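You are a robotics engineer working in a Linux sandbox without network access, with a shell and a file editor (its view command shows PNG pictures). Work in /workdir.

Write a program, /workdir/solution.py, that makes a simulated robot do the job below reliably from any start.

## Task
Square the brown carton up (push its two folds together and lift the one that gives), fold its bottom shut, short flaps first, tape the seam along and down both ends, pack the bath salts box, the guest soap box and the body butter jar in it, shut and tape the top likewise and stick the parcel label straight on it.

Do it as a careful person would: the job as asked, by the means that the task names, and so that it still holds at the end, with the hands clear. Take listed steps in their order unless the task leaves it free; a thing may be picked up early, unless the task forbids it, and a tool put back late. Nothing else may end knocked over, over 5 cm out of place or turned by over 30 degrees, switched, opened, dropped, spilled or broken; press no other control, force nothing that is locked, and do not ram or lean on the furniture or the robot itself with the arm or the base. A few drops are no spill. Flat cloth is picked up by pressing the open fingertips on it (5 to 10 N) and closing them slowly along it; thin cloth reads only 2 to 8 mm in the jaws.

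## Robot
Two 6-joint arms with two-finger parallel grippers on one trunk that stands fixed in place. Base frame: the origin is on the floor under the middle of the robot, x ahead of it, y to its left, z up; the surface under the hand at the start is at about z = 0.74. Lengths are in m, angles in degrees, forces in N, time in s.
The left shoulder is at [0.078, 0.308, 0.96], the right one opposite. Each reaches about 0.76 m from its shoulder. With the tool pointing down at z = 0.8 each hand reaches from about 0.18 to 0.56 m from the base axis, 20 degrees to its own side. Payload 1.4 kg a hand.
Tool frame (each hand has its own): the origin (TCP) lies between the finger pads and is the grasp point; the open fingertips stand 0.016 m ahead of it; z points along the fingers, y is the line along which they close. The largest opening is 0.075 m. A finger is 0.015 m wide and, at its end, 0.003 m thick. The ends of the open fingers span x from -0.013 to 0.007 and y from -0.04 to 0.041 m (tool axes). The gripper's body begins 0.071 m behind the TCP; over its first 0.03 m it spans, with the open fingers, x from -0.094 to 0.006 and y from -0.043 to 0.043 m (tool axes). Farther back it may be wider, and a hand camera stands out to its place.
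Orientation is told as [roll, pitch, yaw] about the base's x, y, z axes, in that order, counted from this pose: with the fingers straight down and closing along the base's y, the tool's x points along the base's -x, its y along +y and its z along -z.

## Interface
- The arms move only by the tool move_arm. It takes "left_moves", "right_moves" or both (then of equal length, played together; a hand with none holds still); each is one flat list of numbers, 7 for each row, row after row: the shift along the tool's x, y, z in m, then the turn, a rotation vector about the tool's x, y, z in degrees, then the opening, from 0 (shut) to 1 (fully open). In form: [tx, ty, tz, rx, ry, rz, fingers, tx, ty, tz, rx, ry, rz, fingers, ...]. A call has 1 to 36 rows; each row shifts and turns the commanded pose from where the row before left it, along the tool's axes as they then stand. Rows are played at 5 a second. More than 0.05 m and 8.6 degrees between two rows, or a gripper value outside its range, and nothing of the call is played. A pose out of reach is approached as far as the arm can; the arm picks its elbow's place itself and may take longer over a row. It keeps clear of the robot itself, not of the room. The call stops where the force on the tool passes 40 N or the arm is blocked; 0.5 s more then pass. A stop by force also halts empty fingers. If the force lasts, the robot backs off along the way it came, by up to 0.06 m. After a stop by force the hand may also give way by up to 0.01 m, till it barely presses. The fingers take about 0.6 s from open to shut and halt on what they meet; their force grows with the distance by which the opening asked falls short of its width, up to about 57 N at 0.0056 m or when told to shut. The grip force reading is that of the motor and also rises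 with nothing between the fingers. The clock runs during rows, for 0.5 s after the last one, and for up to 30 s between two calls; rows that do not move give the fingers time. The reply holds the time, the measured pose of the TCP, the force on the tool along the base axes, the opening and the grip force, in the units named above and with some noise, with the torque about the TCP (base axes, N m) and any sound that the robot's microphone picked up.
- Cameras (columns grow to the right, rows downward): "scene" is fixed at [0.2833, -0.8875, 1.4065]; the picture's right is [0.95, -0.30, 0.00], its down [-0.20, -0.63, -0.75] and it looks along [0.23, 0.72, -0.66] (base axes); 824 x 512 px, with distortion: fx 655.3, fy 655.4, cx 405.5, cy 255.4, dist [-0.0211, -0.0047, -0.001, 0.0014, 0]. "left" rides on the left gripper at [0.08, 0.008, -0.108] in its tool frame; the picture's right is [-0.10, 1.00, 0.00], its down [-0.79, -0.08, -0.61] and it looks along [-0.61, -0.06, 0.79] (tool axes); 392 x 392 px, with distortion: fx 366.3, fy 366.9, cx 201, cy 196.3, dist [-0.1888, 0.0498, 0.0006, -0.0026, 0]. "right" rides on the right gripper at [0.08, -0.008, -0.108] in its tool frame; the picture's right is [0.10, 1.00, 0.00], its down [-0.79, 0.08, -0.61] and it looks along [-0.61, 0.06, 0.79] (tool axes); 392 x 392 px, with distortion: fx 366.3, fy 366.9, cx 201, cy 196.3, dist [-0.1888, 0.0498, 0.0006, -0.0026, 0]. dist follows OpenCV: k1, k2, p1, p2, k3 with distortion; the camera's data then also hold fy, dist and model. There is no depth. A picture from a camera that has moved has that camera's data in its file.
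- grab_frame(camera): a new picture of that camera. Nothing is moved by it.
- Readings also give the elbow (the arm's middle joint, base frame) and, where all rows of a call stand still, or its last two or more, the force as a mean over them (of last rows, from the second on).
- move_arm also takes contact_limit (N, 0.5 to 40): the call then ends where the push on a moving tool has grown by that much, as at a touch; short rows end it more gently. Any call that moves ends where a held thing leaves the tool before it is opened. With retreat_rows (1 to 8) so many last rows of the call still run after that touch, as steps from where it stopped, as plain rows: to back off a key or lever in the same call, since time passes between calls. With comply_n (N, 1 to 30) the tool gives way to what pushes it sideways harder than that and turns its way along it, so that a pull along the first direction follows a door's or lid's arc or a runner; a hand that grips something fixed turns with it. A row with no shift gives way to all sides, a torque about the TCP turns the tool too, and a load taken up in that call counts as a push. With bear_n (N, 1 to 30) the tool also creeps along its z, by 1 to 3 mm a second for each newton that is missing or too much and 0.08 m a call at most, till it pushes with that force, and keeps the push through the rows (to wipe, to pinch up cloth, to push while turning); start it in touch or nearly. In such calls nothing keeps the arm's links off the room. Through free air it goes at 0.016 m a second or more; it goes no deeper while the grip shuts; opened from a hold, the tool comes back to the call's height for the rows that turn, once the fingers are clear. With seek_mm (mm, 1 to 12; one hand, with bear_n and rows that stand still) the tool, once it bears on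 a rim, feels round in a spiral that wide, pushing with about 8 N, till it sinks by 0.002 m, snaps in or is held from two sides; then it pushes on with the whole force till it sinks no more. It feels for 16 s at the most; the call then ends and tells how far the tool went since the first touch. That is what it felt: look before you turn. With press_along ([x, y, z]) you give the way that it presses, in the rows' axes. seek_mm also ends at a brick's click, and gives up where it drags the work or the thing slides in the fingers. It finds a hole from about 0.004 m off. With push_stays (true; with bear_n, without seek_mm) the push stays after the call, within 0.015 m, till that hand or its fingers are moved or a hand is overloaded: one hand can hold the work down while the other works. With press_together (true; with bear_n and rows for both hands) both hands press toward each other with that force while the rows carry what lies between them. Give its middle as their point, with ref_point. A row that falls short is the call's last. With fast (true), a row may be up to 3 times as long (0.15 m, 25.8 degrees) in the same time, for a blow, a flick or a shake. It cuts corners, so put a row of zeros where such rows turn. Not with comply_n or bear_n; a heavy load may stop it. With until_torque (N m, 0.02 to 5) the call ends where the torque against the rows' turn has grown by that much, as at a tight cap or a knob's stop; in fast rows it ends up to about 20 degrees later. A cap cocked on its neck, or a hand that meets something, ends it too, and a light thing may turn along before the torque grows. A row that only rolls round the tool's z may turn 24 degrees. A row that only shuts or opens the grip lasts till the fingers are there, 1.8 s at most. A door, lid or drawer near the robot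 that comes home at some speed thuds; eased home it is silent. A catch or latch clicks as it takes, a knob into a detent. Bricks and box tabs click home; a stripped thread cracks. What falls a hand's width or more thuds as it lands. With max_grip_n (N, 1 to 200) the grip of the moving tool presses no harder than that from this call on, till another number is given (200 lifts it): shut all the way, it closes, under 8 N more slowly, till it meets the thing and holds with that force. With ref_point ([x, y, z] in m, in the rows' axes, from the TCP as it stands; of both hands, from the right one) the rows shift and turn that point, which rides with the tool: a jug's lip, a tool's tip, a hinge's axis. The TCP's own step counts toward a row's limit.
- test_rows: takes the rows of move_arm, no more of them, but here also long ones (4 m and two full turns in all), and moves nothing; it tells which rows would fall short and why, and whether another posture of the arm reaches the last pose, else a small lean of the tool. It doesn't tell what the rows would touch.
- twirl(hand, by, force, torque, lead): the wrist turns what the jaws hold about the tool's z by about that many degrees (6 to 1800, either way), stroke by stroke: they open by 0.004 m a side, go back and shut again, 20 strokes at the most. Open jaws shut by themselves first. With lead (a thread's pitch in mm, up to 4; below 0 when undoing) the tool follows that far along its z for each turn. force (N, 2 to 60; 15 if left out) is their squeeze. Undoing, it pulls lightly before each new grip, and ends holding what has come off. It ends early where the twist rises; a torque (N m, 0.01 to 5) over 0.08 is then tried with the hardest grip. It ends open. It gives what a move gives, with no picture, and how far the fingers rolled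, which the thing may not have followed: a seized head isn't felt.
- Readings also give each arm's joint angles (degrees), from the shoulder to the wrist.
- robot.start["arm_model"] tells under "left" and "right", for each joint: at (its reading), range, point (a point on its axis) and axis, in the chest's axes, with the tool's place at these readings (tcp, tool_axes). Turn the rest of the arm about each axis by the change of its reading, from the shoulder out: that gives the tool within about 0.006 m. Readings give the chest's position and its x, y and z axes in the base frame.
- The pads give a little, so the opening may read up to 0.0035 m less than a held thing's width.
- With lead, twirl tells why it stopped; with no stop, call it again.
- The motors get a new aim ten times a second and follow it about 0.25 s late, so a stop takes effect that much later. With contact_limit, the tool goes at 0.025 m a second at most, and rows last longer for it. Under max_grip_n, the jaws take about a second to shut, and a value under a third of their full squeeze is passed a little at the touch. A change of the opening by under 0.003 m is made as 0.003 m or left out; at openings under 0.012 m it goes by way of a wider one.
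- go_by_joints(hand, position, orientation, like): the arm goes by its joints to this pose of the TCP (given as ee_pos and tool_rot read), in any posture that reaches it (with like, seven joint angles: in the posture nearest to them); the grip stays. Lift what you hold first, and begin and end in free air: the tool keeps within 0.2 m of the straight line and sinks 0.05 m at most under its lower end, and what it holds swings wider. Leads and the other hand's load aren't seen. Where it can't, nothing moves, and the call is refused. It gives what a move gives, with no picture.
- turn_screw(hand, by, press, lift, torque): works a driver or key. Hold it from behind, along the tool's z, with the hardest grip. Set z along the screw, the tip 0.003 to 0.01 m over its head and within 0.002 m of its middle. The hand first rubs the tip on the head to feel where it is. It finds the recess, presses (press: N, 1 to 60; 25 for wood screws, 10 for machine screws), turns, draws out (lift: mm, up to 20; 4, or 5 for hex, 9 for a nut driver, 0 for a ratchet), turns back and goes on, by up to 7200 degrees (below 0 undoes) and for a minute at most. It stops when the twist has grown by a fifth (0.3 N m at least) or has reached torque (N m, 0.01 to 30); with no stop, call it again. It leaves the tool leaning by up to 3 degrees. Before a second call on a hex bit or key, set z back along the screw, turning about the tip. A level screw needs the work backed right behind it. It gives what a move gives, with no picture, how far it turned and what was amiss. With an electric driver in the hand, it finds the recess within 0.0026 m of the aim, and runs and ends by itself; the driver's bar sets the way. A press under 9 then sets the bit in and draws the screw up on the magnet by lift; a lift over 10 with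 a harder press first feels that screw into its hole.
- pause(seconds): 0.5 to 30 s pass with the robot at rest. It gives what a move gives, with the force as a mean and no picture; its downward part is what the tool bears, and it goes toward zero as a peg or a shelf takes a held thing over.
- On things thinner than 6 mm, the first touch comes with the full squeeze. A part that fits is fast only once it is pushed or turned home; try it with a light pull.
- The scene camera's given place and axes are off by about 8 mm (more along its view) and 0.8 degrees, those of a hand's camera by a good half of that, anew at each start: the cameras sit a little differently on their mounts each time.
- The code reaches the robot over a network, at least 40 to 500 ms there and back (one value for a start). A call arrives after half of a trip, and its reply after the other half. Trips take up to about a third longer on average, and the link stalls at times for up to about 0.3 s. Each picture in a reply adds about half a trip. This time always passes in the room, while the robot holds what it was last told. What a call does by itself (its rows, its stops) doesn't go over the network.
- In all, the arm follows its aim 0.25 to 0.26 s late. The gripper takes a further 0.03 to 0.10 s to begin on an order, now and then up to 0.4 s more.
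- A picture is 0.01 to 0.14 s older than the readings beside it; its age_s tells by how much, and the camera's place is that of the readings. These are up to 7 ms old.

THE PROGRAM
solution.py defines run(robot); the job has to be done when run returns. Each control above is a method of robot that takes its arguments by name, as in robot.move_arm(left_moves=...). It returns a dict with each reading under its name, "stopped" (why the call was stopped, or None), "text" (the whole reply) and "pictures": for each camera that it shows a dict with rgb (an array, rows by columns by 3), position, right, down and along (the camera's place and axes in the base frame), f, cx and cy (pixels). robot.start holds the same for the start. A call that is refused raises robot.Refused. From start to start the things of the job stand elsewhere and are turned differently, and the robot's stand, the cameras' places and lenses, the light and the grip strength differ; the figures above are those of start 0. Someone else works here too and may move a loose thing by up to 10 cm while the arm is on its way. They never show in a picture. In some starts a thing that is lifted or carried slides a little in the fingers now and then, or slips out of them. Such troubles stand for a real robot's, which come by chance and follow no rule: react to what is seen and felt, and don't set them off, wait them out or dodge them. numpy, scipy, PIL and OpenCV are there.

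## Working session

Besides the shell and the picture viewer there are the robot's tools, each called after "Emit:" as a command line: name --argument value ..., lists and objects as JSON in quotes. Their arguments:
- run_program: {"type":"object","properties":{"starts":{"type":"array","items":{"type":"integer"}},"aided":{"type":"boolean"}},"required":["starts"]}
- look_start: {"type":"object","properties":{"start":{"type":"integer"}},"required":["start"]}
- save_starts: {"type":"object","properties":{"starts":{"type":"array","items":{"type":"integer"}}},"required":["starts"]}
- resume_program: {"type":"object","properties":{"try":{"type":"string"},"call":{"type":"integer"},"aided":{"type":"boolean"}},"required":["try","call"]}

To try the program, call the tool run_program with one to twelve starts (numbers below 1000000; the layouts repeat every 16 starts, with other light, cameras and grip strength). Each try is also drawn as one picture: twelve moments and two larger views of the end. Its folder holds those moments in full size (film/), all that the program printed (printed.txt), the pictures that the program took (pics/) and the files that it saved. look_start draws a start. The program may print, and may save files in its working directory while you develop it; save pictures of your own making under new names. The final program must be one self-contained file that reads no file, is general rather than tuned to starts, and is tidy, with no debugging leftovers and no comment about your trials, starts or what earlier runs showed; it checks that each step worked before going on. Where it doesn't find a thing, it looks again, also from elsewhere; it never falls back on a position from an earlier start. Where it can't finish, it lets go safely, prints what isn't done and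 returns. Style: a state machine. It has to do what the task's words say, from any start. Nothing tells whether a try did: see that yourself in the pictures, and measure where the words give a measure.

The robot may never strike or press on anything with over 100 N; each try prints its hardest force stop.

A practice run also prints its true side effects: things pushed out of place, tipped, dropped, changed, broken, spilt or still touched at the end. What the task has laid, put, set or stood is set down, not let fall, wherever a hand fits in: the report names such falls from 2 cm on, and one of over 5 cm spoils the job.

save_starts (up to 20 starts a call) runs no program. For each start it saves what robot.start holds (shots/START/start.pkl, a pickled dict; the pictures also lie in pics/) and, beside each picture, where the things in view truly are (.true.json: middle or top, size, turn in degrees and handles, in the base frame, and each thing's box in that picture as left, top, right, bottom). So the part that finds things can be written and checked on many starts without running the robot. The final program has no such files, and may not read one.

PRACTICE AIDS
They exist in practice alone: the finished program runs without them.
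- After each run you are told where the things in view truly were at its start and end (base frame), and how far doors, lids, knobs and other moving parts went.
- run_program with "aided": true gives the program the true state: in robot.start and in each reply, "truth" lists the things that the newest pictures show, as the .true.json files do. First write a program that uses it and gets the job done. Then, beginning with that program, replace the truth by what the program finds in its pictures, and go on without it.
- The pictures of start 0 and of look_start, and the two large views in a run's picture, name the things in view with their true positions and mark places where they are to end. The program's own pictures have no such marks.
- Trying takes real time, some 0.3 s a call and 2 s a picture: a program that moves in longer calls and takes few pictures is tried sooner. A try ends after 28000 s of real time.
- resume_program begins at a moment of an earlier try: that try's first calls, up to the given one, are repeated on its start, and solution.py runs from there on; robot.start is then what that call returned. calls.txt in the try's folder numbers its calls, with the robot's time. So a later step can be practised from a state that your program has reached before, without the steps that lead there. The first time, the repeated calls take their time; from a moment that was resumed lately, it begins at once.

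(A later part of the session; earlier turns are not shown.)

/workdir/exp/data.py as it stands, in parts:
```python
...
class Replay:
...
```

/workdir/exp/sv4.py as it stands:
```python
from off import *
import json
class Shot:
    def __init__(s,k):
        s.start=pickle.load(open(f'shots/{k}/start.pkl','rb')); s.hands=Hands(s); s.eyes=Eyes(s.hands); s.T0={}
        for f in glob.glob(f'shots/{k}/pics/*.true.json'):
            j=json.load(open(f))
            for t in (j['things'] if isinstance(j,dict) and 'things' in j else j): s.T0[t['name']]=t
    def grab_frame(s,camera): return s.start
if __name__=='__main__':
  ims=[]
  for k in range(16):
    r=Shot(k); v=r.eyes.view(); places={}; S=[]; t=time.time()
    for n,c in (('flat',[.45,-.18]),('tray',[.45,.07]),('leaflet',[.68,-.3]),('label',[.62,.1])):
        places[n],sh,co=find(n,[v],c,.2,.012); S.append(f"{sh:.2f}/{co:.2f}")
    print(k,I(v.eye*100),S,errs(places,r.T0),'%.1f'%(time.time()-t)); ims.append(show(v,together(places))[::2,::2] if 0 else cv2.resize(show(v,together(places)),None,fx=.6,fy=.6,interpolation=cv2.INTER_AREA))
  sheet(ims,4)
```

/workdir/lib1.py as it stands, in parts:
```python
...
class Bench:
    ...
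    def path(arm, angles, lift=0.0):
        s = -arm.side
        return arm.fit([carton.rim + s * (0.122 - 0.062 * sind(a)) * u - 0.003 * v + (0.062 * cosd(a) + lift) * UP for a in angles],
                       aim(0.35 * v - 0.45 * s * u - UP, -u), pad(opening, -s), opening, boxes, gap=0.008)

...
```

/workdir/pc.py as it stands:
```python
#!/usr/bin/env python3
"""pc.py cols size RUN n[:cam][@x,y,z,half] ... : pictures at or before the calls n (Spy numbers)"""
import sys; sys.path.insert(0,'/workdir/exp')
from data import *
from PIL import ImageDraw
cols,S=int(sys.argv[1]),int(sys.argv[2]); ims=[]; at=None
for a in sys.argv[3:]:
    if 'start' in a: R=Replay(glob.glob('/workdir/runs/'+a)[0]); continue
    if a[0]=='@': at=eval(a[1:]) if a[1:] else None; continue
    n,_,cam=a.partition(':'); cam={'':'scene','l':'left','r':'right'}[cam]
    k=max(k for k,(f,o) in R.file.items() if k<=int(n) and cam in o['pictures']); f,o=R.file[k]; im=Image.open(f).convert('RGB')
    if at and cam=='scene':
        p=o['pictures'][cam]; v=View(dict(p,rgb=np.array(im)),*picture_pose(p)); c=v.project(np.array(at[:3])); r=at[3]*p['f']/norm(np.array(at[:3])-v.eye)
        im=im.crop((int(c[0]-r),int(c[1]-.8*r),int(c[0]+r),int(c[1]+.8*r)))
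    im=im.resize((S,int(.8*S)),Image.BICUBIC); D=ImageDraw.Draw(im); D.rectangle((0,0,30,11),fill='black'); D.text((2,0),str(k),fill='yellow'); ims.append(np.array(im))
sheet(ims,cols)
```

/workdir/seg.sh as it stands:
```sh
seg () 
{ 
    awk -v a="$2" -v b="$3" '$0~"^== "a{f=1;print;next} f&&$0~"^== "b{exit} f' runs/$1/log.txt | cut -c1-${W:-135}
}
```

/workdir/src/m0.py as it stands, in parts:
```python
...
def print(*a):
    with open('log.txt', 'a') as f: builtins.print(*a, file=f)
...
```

```bash
cd /workdir && cat p/b_kinematics.py; python3 -W ignore -c "
import sys; sys.path.insert(0,'exp')
from data import *
R=Replay('runs/101_start13')
for o in R.obs:
    if o['n'] in(195,196): print(o['right_joint angles'], o['text'][-420:] if o['n']==196 else '')
"
```

```text
# ---------------------------------------------------------------- the arms' shape and reach

LEFT, RIGHT = 1, -1
UPPER_ARM, FOREARM, FOREARM_BEND, WRIST = 0.264, 0.2522, 13.76, 0.074
TCP_FROM_WRIST = np.array([0.044, 0.0, 0.1663])
JOINT_LOW = np.array([-90.0, -25, 30, -88, 2, -118])
JOINT_HIGH = np.array([100.0, 118, 155, 88, 178, 118])
JOINT_WEIGHTS = np.array([2, 2, 1.5, 1, 1, 0.6])
JOINT_STIFFNESS = np.array([300, 350, 250, 15, 14.5, 15])
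TIP = np.array([0.0, 0.0, 0.016])
PLATFORM, MAST = Box([0, 0, 0.8], 0, [0.175, 0.44, 0.09]), Box([-0.09, 0, 1.3], 0, [0.14, 0.13, 0.5])
FINGER = np.array([(0.006, 0.0205, -0.045), (0.006, 0.0068, -0.0127), (0.005, 0.0025, 0.016), (0.004, 0, 0.016),
                   (-0.009, 0, 0.014), (-0.042, 0, -0.035)])
FOREARM_BALLS = 6
ARM_ERRORS = 27


def arm_base(side):
    return np.array([0.06, 0.3 * side, 0.96])


def inverse(side, p, R):
    """The six joint angles for a tool pose, or for many; beyond reach they run past their limits."""
    w, x, z = (p - R @ TCP_FROM_WRIST - arm_base(side)).T, R[..., 0].T, R[..., 2].T
    azimuth = np.arctan2(w[1], w[0])
    c, s = np.cos(azimuth), np.sin(azimuth)
    pitch, swing = np.arctan2(c * z[0] + s * z[1], z[2]) % math.tau, np.arcsin(np.clip(c * z[1] - s * z[0], -1, 1))
    r, h = np.hypot(w[0], w[1]) - 0.02 - WRIST * np.sin(pitch), w[2] - WRIST * np.cos(pitch)
    stretch = (r * r + h * h - UPPER_ARM ** 2 - FOREARM ** 2) / (2 * UPPER_ARM * FOREARM)
    bend = np.arccos(np.clip(stretch, -1, 0.995))
    shoulder = np.arctan2(r, h) - np.arctan2(FOREARM * np.sin(bend), UPPER_ARM + FOREARM * np.cos(bend))
    out, lateral = c * x[0] + s * x[1], c * x[1] - s * x[0]
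    roll = np.arctan2(np.cos(swing) * lateral - np.sin(swing) * (out * np.sin(pitch) + x[2] * np.cos(pitch)),
                      out * np.cos(pitch) - x[2] * np.sin(pitch))
    joints = [-side * azimuth, shoulder, bend - 3.5 * np.maximum(stretch - 0.995, 0), pitch - bend - shoulder,
              side * swing, -side * roll]
    return np.degrees(joints).T + [0, 0, FOREARM_BEND, -FOREARM_BEND, 90, 0]


def forward(side, joints):
    """Tool places, tool axes, and elbow, wrist pitch, wrist yaw and wrist motor places for rows of joint angles."""
    q = np.radians(np.atleast_2d(joints)).T[..., None]
    azimuth, pitch, swing, roll = -side * q[0], q[1] + q[2] + q[3], side * (q[4] - math.pi / 2), -side * q[5]
    out = np.hstack([np.cos(azimuth), np.sin(azimuth), 0 * azimuth])
    lateral = np.hstack([-np.sin(azimuth), np.cos(azimuth), 0 * azimuth])

    def link(a):
        return out * np.sin(a) + UP * np.cos(a)

    elbow = arm_base(side) + 0.02 * out + UPPER_ARM * link(q[1])
    wrist = elbow + FOREARM * link(q[1] + q[2] - math.radians(FOREARM_BEND))
    along, behind = link(pitch), link(pitch + math.pi / 2)
    z = np.cos(swing) * along + np.sin(swing) * lateral
    y0 = np.cos(swing) * lateral - np.sin(swing) * along
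    R = np.stack([np.cos(roll) * behind + np.sin(roll) * y0, np.cos(roll) * y0 - np.sin(roll) * behind, z], -1)
    yaw_axis = wrist + WRIST * along
    return yaw_axis + R @ TCP_FROM_WRIST, R, (elbow, wrist, yaw_axis, yaw_axis - 0.058 * behind)


def bending(side, joints):
    """How the joints may stand off their readings: one row of angles for each unknown of the calibration."""
    p, R, (_, wrist, yaw_axis, motor) = forward(side, joints)
    hand = p[0] + R[0] @ [-0.035, 0, -0.11]
    out = heading(-side * joints[0])
    levers = [0, (wrist[0] - arm_base(side)) @ out / 0.3, 0, (hand - wrist[0]) @ out / 0.12,
              side * unit(yaw_axis[0] - motor[0]) @ cross(hand - yaw_axis[0], UP) / 0.08, 0]
    angles = np.radians(joints - (JOINT_LOW + JOINT_HIGH) / 2)
    return np.vstack([2 * np.eye(6), 0.6 * np.diag(np.sin(angles)), 0.6 * np.diag(np.cos(angles)),
                      0.6 * np.diag(levers)[[1, 3, 4]]])


def calibrated(side, joints, errors):
    """The tool's true pose at these joint readings; the last six errors shift and turn the tool itself."""
    p, R, _ = forward(side, joints + errors[:-6] @ bending(side, joints))
    return p[0] + R[0] @ (0.005 * errors[-6:-3]), R[0] @ rot(0.4 * errors[-3:])


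def give(side, joints, force, at):
    """By how much the soft joints give way to a force on this point of the hand."""
    places, axes, _ = forward(side, joints + np.degrees(1e-3 * np.eye(7, 6, -1)))
    work = (places + axes @ at) @ force
    return np.degrees(1e3 * (work[1:] - work[0]) / JOINT_STIFFNESS)


def slack(joints):
    return np.minimum(joints - JOINT_LOW, JOINT_HIGH - joints)


def hand_balls(opening, tips=True):
    """Rows of (x, y, z, radius) in tool axes that outline the hand."""
    gap = 0.0375 * opening
    slices = ((0.016, 0.003, -0.008), (-0.005, 0.010, -0.027), (-0.03, 0.019, -0.05), (-0.055, 0.028, -0.07))
    balls = [(x, s * (gap + thick), z, 0) for z, thick, back in slices[0 if tips else 2:]
             for s in (-1, 1) for x in (0.006, back)]
    balls += [(-0.094, s * (gap + 0.012), -0.056, 0) for s in (-1, 1)]
    balls += [(x, y, z, 0) for x in (0.006, -0.044, -0.094) for y in (-0.045, 0, 0.045) for z in (-0.06, -0.09)]
    balls += [(-0.044, 0, -0.12, 0.032), (-0.044, 0, -0.16, 0.032)]
    balls += [(0.025, 0, -0.12, 0.005), (0.055, 0, -0.12, 0.005), (0.093, 0, -0.124, 0.02)]
    return np.array(balls)


def arm_parts(side, p, R, opening):
    """The arm as convex pieces: (points, radius) each."""
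    elbow, wrist, yaw_axis, motor = (place[0] for place in forward(side, inverse(side, p, R))[2])
    finger = np.vstack([FINGER, (0.006, 0, -0.07), (0.006, 0.03, -0.07), (-0.07, 0, -0.07), (-0.07, 0.03, -0.07)])
    finger = finger + [0, 0.0375 * opening, 0]
    slab = np.array([(x, y, z) for x in (-0.094, 0.006) for y in (-0.05, 0.05) for z in (-0.062, -0.09)])
    hand = [(finger, 0.003), (finger * [1, -1, 1], 0.003), (slab, 0.002), ([(-0.044, 0, -0.11), (-0.044, 0, -0.17)], 0.04),
            ([(0, 0, -0.12), (0.093, 0, -0.124)], 0.022)]
    limbs = [([wrist, yaw_axis, motor], 0.05), ([elbow, wrist], 0.05), ([arm_base(side), elbow], 0.055)]
    return [(p + np.array(points) @ R.T, radius) for points, radius in hand] + [(np.array(a), r) for a, r in limbs]


def arm_balls(side, joints, hand):
    """Centres and radii of balls along the forearm, the wrist and the hand, for rows of joint angles."""
    p, R, (elbow, wrist, yaw_axis, motor) = forward(side, joints)
    shares = np.linspace(0, 1, FOREARM_BALLS)[:, None]
    limbs = [elbow[:, None] + shares * (wrist - elbow)[:, None], np.stack([(wrist + yaw_axis) / 2, yaw_axis, motor], 1)]
    centres = np.concatenate(limbs + [p[:, None] + hand[:, :3] @ R.transpose(0, 2, 1)], 1)
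    return centres, np.concatenate([[0.035] * FOREARM_BALLS, [0.04, 0.04, 0.035], hand[:, 3]])


def arm_gap(ours, other):
    """Each of our balls' distance from the other arm's, less the room that the robot keeps between its arms."""
    (centres, radii), theirs = ours, other[0][0]
    squared = (centres ** 2).sum(-1)[..., None] + (theirs ** 2).sum(-1) - 2 * centres @ theirs.T
    forearm = (np.arange(len(radii)) < FOREARM_BALLS)[:, None] | (np.arange(len(theirs)) < FOREARM_BALLS)
    return (np.sqrt(np.maximum(squared, 0)) - other[1] - np.where(forearm, 0.045, 0.015)).min(-1) - radii


def clearance(side, joints, hand, boxes, other=None):
    """Each ball's distance from the table, the robot, the boxes and the other arm's balls."""
    centres, radii = arm_balls(side, joints, hand)
    d = np.min([centres[..., 2] - TABLE] + [box.distance(centres) for box in (PLATFORM, MAST, *boxes)], 0) - radii
    upper, beyond = centres[:, :1] - arm_base(side), centres[:, FOREARM_BALLS:] - arm_base(side)
    beside = beyond - upper * np.clip((beyond * upper).sum(-1, keepdims=True) / UPPER_ARM ** 2, -0.3, 1)
    d[:, FOREARM_BALLS:] = np.minimum(d[:, FOREARM_BALLS:], np.linalg.norm(beside, axis=-1) - radii[FOREARM_BALLS:] - 0.04)
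    return d if other is None else np.minimum(d, arm_gap((centres, radii), other))


def shadow(side, joints, eye, points):
    """For rows of joint angles: the share of the points that the arm hides from the eye."""
    centres, _ = arm_balls(side, joints, np.array([(-0.044, 0, -0.14, 0), (-0.044, 0, -0.07, 0), (0, 0, -0.03, 0)]))
    rays = (points - eye) / np.linalg.norm(points - eye, axis=1, keepdims=True)
    along = np.clip((centres - eye) @ rays.T, 0, np.linalg.norm(points - eye, axis=1))
    return (((centres - eye) ** 2).sum(-1)[..., None] - along ** 2 < 0.06 ** 2).any(1).mean(1)


def plan_route(side, start, goal, hand, boxes, other):
    """Joint way points from start to goal that keep clear, and by how much they fail to."""
    shares = np.linspace(0, 1, 9)[1:, None]
    ends = clearance(side, np.array([start, goal]), hand, boxes, other)
    end_places = arm_balls(side, np.array([start, goal]), hand)[0]

    def judge(vias):
        knots = np.concatenate([np.tile(start, (len(vias), 1, 1)), vias, np.tile(goal, (len(vias), 1, 1))], 1)
        legs = np.diff(knots, axis=1)
        joints = (knots[:, :-1, None] + shares * legs[:, :, None]).reshape(-1, 6)
        places = arm_balls(side, joints, hand)[0]
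        need = np.minimum(0.035, (ends[:, None] + 0.3 * np.linalg.norm(places - end_places[:, None], axis=-1)).min(0))
        room = clearance(side, joints, hand, boxes, other)
        lack = np.maximum(need - room, 0).max(1).reshape(len(vias), -1)
        hit = np.maximum(np.minimum(need - 0.01, 0.008) - room, 0).max(1).reshape(len(vias), -1)
        length = np.linalg.norm(legs * JOINT_WEIGHTS, axis=-1).sum(1)
        return length + 2000 * lack.sum(1) + 20000 * hit.sum(1), hit.max(1), lack.max(1)

    best = (start + np.array([[1 / 3], [2 / 3]]) * (goal - start))[None]
    scores = judge(best)
    if scores[2][0] > 0.003:
        random = np.random.default_rng(0)
        for spread in (35, 30, 20, 14, 9, 6, 4):
            noise = random.normal(size=(40, 2, 6)) + random.normal(size=(40, 1, 6))
            tries = best[random.integers(len(best), size=40)] + noise * spread * [0.4, 0.5, 0.6, 0.7, 0.6, 0.6]
            tries = np.concatenate([best, np.clip(tries, JOINT_LOW + 6, JOINT_HIGH - 6)])
            scores = judge(tries)
            order = np.argsort(scores[0])[:4]
            best, scores = tries[order], [s[order] for s in scores]
    return [*best[0], goal], scores[1][0]


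[-14.9, 14.7, 0.0, 78.4, 83.7, 91.4, -5.3] 
[-14.7, 13.0, 0.0, 69.8, 87.0, 98.0, -8.9]  0.2
right_joint angles: [-14.7, 13.0, 0.0, 69.8, 87.0, 98.0, -8.9]
right_elbow: [0.1371, -0.3199, 1.2169]
right hand out of reach, approached as far as the arm can: row 2 (row 2: joint 4 at its end (1 is at the shoulder); short by 0.022 m and 3.0 degrees)
right joints allow a turn about the tool's z of: [130.0, -110.0]
chest position: [0.0, 0.0, 0.9598]
chest axes: [[1.0, 0.0, 0.0], [0.0, 1.0, 0.0], [0.0, 0.0, 1.0]]
```

```bash
cd /workdir && source seg.sh && for s in 0 4 13; do W=120 seg 101_start$s stand judge | grep -v CONFIRM | sed -E 's/\([-0-9]+,[-0-9]+,[-0-9]+,[-0-9]+\) t/ t/' | tail -n +2 | grep -v "^#[0-9]* L" | head -20; done
```

```text
grasp [ 0 24 -1] (48,38,30,22,30,40,48,58,65,72,80,80,80) 59
#109 R(337,-289,948)e(-3,-3,-1)f(3,0,2)w52 lie(491,-291,-99,88) t-0 z828 
#110 R(345,-300,933)e(-5,-3,-5)f(3,-3,0)w52 lie(491,-291,-99,88) t-0 z828 
#112 R(351,-298,938)e(0,0,0)f(2,-3,1)w52 lie(491,-291,-99,88) t-0 z828 
#116 R(377,-277,910)e(-3,5,2)f(0,-1,3)w52 lie(491,-291,-99,88) t-0 z828 
#117 R(383,-279,914)e(2,4,6)f(-2,0,0)w23 lie(494,-291,-100,87) t0 z828 
#118 R(403,-285,941)e(2,2,2)f(-3,2,-1)w12 lie(495,-291,-100,86) t7 z837 
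#119 R(416,-286,971)e(1,1,3)f(0,0,-1)w3 up(505,-295,-98,71) t11 z846 
#120 R(423,-281,988)e(-2,1,-4)f(5,-2,-1)w3 up(502,-289,-98,78) t17 z863 
#121 R(431,-272,1017)e(1,3,5)f(-1,0,-3)w3 up(497,-275,-96,80) t24 z884 
#122 R(434,-261,1033)e(2,3,7)f(-4,1,-3)w3 up(478,-262,-95,83) t34 z888 
#123 R(435,-248,1042)e(3,2,7)f(-3,0,-2)w3 up(466,-248,-93,84) t39 z894 
#124 R(434,-230,1049)e(7,3,9)f(-3,0,-2)w3 legs(448,-230,-92,85) t44 z895 
#125 R(525,-208,1036)e(27,5,19)f(-1,0,9)w3 legs(491,-215,-90,93) t67 z894 
#126 R(577,-209,990)e(14,4,11)f(-7,1,1)w23 legs(522,-214,-88,92) t83 z883 
#127 R(578,-205,1054)e(1,4,-1)f(-1,0,-2)w41 legs(554,-214,-89,90) t90 z876 
grasp [ 0.02 30.   -1.  ] (42,38,32,35,42,48,52,58,65,72,80,88,95) 58
#138 R(226,-183,993)e(1,-2,-2)f(0,1,2)w50 lie(434,-148,-75,88) t-0 z828 
#139 R(308,-233,930)e(-6,0,-3)f(0,1,3)w50 lie(434,-148,-75,88) t-0 z828 
#141 R(314,-233,933)e(-1,1,0)f(-1,0,-2)w50 lie(434,-148,-75,88) t-0 z828 
#145 R(336,-202,911)e(-1,3,3)f(0,-1,2)w50 lie(434,-148,-75,88) t-0 z828 
#146 R(341,-202,914)e(4,2,6)f(3,-1,2)w24 lie(437,-147,-74,89) t-0 z828 
#147 R(354,-188,943)e(2,2,5)f(0,-2,0)w14 lie(432,-142,-76,88) t7 z837 
#148 R(362,-175,972)e(0,3,5)f(2,-1,1)w7 up(443,-134,-79,82) t14 z852 stopped in row 3 (right hand): the held t
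#149 R(369,-164,999)e(3,1,9)f(-1,-1,-3)w3 up(433,-129,-80,84) t21 z865 
#150 R(373,-155,1018)e(6,1,9)f(1,0,-2)w3 up(422,-124,-82,85) t29 z876 
#151 R(370,-148,1033)e(4,-1,8)f(-2,-1,-3)w3 up(404,-120,-84,86) t35 z885 
#152 R(365,-141,1042)e(4,-1,7)f(-3,-1,-3)w3 up(387,-115,-86,86) t40 z891 
#153 R(361,-136,1047)e(7,0,7)f(-2,-1,-2)w3 legs(372,-110,-87,85) t44 z894 
#154 R(435,-133,1037)e(16,2,20)f(0,0,24)w3 legs(398,-107,-91,88) t64 z898 
#155 R(480,-134,1000)e(-8,1,20)f(6,0,7)w23 legs(398,-97,-98,89) t90 z876 stopped in row 13 (right hand): F at 4
PRINT stand: stopped in row 13 (right hand): the force on the tool passed its limit at 40 N (the readings are from after
== recover 156 t=283
#157 R(483,-132,1001)e(3,1,1)f(-8,0,-1)w38 legs(394,-96,-98,88) t90 z876 
#158 R(482,-154,1100)e(1,0,-4)f(5,0,3)w38 legs(394,-96,-98,88) t90 z876 
grasp [ 0 12 -1] (5,8,15,22,30,40,48,58,65,72,78,75,75) 58
#109 R(528,-548,1183)e(0,1,-3)f(7,-2,4)w30 lie(563,-315,-78,87) t0 z828 
#110 R(428,-495,899)e(-1,-2,-4)f(0,-2,0)w30 lie(563,-315,-78,87) t0 z828 
#111 R(425,-365,915)e(1,0,-3)f(2,-1,-5)w30 lie(563,-315,-78,87) t0 z828 
#113 R(424,-365,918)e(-1,0,0)f(0,1,-1)w30 lie(563,-315,-78,87) t0 z828 
#117 R(463,-344,913)e(-2,2,0)f(-3,0,3)w30 lie(563,-315,-78,87) t0 z828 
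#118 R(465,-346,917)e(0,0,3)f(-2,1,1)w3 lie(564,-315,-78,87) t0 z828 
#119 R(476,-333,946)e(-2,2,1)f(1,0,-5)w2 up(564,-310,-79,60) t8 z847 
#120 R(483,-320,974)e(0,2,3)f(0,0,-5)w2 up(559,-302,-81,72) t15 z865 
#121 R(484,-308,996)e(1,2,3)f(0,0,-5)w2 up(546,-295,-83,78) t22 z877 
#122 R(482,-296,1015)e(1,2,3)f(0,-1,-5)w2 up(529,-285,-84,80) t29 z890 
#123 R(473,-287,1027)e(0,1,2)f(-2,1,-5)w2 up(497,-279,-86,83) t40 z894 
#124 R(465,-277,1039)e(2,2,4)f(-5,1,-4)w2 legs(474,-273,-87,85) t46 z905 
#125 R(449,-271,1044)e(2,2,4)f(-4,0,-4)w2 legs(437,-267,-88,85) t56 z910 
#126 R(506,-265,1021)e(2,2,5)f(-9,2,-5)w2 legs(449,-261,-90,86) t74 z897 
#127 R(571,-266,983)e(0,1,5)f(-12,0,-4)w23 legs(480,-264,-90,85) t90 z876 
#128 R(574,-266,1048)e(3,0,0)f(1,0,-2)w42 legs(480,-264,-90,85) t90 z876 
```

```bash
cd /workdir && source seg.sh && for s in 0 4; do W=120 seg 101_start$s stand judge | grep "^#[0-9]* R" | sed -E 's/^(#[0-9]+).*(w[0-9]+) [a-z]+\([^)]*\)/\1 \2 /' | sed -n 5,15p | cut -c1-40| tr '\n' ';'; echo; done; python3 -W ignore pc.py 4 330 101_start4 @0.38,-0.13,0.9,0.25 146 148 150 152 153 154 155 158; ls runs/101_start4/film | head -3
```

```text
#117 w23 (0,0,-2,0) t0 z828 ;#118 w12 (0,0,-6,0) t7 z837 ;#119 w3 (-16,0,0,0) t11 z846 ;#120 w3 (-6,0,0,0) t17 z863 ;#121 w3 (-4,0,0,0) t24 z884 ;#122 w3 (0,0,0,0) t34 z888 ;#123 w3 (1,0,0,0) t39 z894 ;#124 w3 (0,0,0,0) t44 z895 ;#125 w3 (0,0,0,0) t67 z894 ;#126 w23 (0,-1,9,0) t83 z883 ;#127 w41 (0,-1,1,0) t90 z876 ;
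#146 w24 (1,0,-2,0) t-0 z828 ;#147 w14 (1,0,-7,0) t7 z837 ;#148 w7 (-7,0,0,1) t14 z852 stopped in r;#149 w3 (-9,0,0,1) t21 z865 ;#150 w3 (-9,0,0,1) t29 z876 ;#151 w3 (1,0,0,1) t35 z885 ;#152 w3 (1,0,0,1) t40 z891 ;#153 w3 (0,0,0,0) t44 z894 ;#154 w3 (1,0,0,0) t64 z898 ;#155 w23 (1,0,2,0) t90 z876 stopped in r;#157 w38 (1,0,1,0) t90 z876 ;
00_0s.png
01_18s.png
02_57s.png
```

```bash
cd /workdir && cat exp/plan.py | cut -c1-220 | head -70
```

```text
"""offline feasibility of the stages on all layouts: plan.py stage[,stage] [layouts]"""
from sv4 import *
import lib1,os
GUN={6:(.448,-.587,-7),9:(.467,-.641,17),13:(.536,-.665,-24),4:(.459,-.489,-1),14:(.541,-.62,0)}
LEAF={0:(725,-257,2),1:(740,-300,10),2:(725,-182,-14),3:(674,-252,0),4:(714,-206,6),5:(726,-240,0),6:(671,-212,-5),7:(636,-242,0),8:(750,-266,-5),9:(708,-350,-14),10:(674,-176,6),11:(730,-215,-10),12:(676,-323,5),13:(755
class Fake:
    class Refused(Exception): pass
    def __init__(s,k):
        s.start=pickle.load(open(f'shots/{k}/start.pkl','rb')); s.t=0; s.bad=[]
        s.P={h:[np.array(s.start[h+'_ee_pos']),axes_from_reading(s.start[h+'_tool_rot'])] for h in('left','right')}; s.w={'left':.075,'right':.075}; s.n=0
    def r(s):
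        r=dict(s.start,text='',time=s.t,stopped=None)
        for h,(p,R) in s.P.items(): r[h+'_ee_pos']=p; r[h+'_tool_rot']=Rotation.from_matrix(R@DOWN).as_euler('xyz',degrees=True); r[h+'_gripper_width']=s.w[h]
        return r
    def move_arm(s,left_moves=None,right_moves=None,**k):
        s.n+=1; worst={}
        for i in range(int(len(left_moves or right_moves)//7*(.3 if 'contact_limit' in k else 1))):
            for h,m,sd in(('left',left_moves,1),('right',right_moves,-1)):
                if m: row=np.array(m[7*i:7*i+7]); p,R=s.P[h]; s.P[h]=[p+R@row[:3],R@rot(row[3:6])]; s.w[h]=max(row[6]*.075,getattr(s,'held',.003))
            J={sd:inverse(sd,*s.P[h]) for h,sd in(('left',1),('right',-1))}
            for h,sd in(('left',1),('right',-1)):
                for key,val in ((f'slack{slack(J[sd]).argmin()}',slack(J[sd]).min()-1),('room',1000*clearance(sd,J[sd],hand_balls(s.w[h]/.075,False),s.bench.boxes('carton','gun') if s.bench.homes else []).min()-3)): wors
            worst['arms']=min(worst.get('arms',0),1000*clearance(1,J[1],hand_balls(s.w['left']/.075,False),[],arm_balls(-1,J[-1],hand_balls(s.w['right']/.075))).min()+5)
        s.bad+=[f'#{s.n}{k}{v:.0f}' for k,v in worst.items() if v<-.5]; s.t+=len(left_moves or right_moves)/35+0.8; return dict(s.r(),stopped='touch' if 'contact_limit' in k else None)
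    def grab_frame(s,camera): return s.r()
    def pause(s,seconds): s.t+=seconds; return s.r()
def setup(k):
    T=Shot(k).T0; rb=Fake(k); job=Job(rb); b=rb.bench=job.bench
    tray=true_place('tray',T) if TN['tray'] in T else np.array([*{0:(.49,.06),8:(.5,.1)}[k],-90.]); g=GUN.get(k,(tray[0]+.04,tray[1]-.66,0))
    OFF={'salts':(0,.05),'soap':(-.042,-.045),'jar':(.055,-.045)}; b.places={n:true_place(n,T) if TN[n] in T else tray+rot(tray[2]*UP)@[*OFF[n],0] for n in('salts','soap','jar','label')}; b.places.update(tray=tray,leafle
    b.homes=dict(b.places); b.carton=Carton(*true_place('flat',T),skew=FLAT_SKEW,lying=True); return rb,job,b
def look(b): b.eyes.look(b.carton.middle+.05*UP,b.boxes(),(b.hands.right,b.hands.left),distances=(.38,.56))
def up(b,room,flaps,lower=0,skew=90,yaw=-90): b.carton=Carton(*b.work_place(room,float(os.environ.get('NEAR',.45))),yaw,skew,flaps,lower)
def prep(b,name,lower):
    c=b.carton
    if name=='stand_up': b.carton=Carton(*(c.place+.045*c.u)[:2],c.yaw,86,lying=True)
    if name=='lay': up(b,.2,(90,90,90,90))
    if name=='rise': b.carton=Carton(*b.work_place(.2),-90,lower=90,lying=True)
    if name=='crease_short_flaps': up(b,.155,(0,0,0,0),lower,80)
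    if name=='trap_short_flaps': up(b,.155,(0,60,0,60),lower)
    if name=='far': up(b,.155,(0,60,0,60),lower)
    if name=='near': up(b,.155,(0,88,50,88),lower)
    if name=='hold_shut': up(b,.155,(50,88,50,88),lower)
    if name in('tape','spins'): up(b,.155,(45,88,45,88) if name=='tape' else (90,)*4,lower)
    if name=='packing': up(b,max(.18,b.work_place(0)[1]+.23),(0,0,0,0),90)
    if name=='flip': up(b,.2,(90,)*4)
    if name=='dragging': b.carton=Carton(*(b.work_place(.155,.38)+[[.03,.03],[-.02,-.03]][lower]),[-100,-80][lower],84)
    if name=='slide': up(b,.13,(0,0,0,0),lower,yaw=-102)
lib1.rise=lambda b:tip_over(b,b.work_place(.155)); lib1.lay=lambda b:tip_over(b,b.work_place(.2))
lib1.Bench.confirm=lambda *a:None; lib1.Bench.confirm_carton=lambda b,*a:b.hands.settle(*a); lib1.Eyes.glance=lambda *a:None; lib1.true_roller=lambda b:''
lib1.dragging=lambda b:drag(b,b.work_place(.155))
lib1.far=fold_far_flap; lib1.near=lambda b:turn_flat(b,0); lib1.slide=lambda b:shift(b,b.work_place(.155))
def tape(b):
    rb=b.hands.robot; rb.held=.022; pick_gun(b,False); r=gun_rest(b); lib1.log('rest',I((r-b.homes['gun'])*[1000,1000,1]),I(r*[1000,1000,1]),'leaflet %.0f'%(1000*(min(x.distance(SHAPES['gun'].placed(*r).edges[:,0]).min()
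    put_gun(b,r); pick_gun(b,True); bring_gun(b); hold_shut(b); lay_strip(b); let_go(b); put_gun(b,r); pick_gun(b,False); put_gun(b,b.homes['gun'])
def spins(b): spin(b,b.work_place(.2)); spin(b,b.work_place(.2))
def packing(b):
    rb=b.hands.robot; rb.held=.049
    for n in ('jar','soap','salts'):
        for i in range(3):
            b.hands.left.idle=b.hands.right.idle=True
            if pack(b,n): break
lib1.packing=packing; lib1.flip=lambda b:turn_over(b,b.work_place(.17))
lib1.tape=tape; lib1.spins=spins
if __name__=='__main__':
  for name in sys.argv[1].split(','):
    print(name); name,_,lower=name.partition(':')
    for k in map(int,sys.argv[2:]) if sys.argv[2:] else range(16):
        rb,job,b=setup(k); out=[]; lib1.log=lambda *a:a[0] in('gap','fork','slant','lean','gunwidth','width','   roller') or out.append(' '.join(map(str,a))); prep(b,name,int(lower or 0)); t=time.time(); look(b); rb.bad=
        try: getattr(lib1,name)(b)
```

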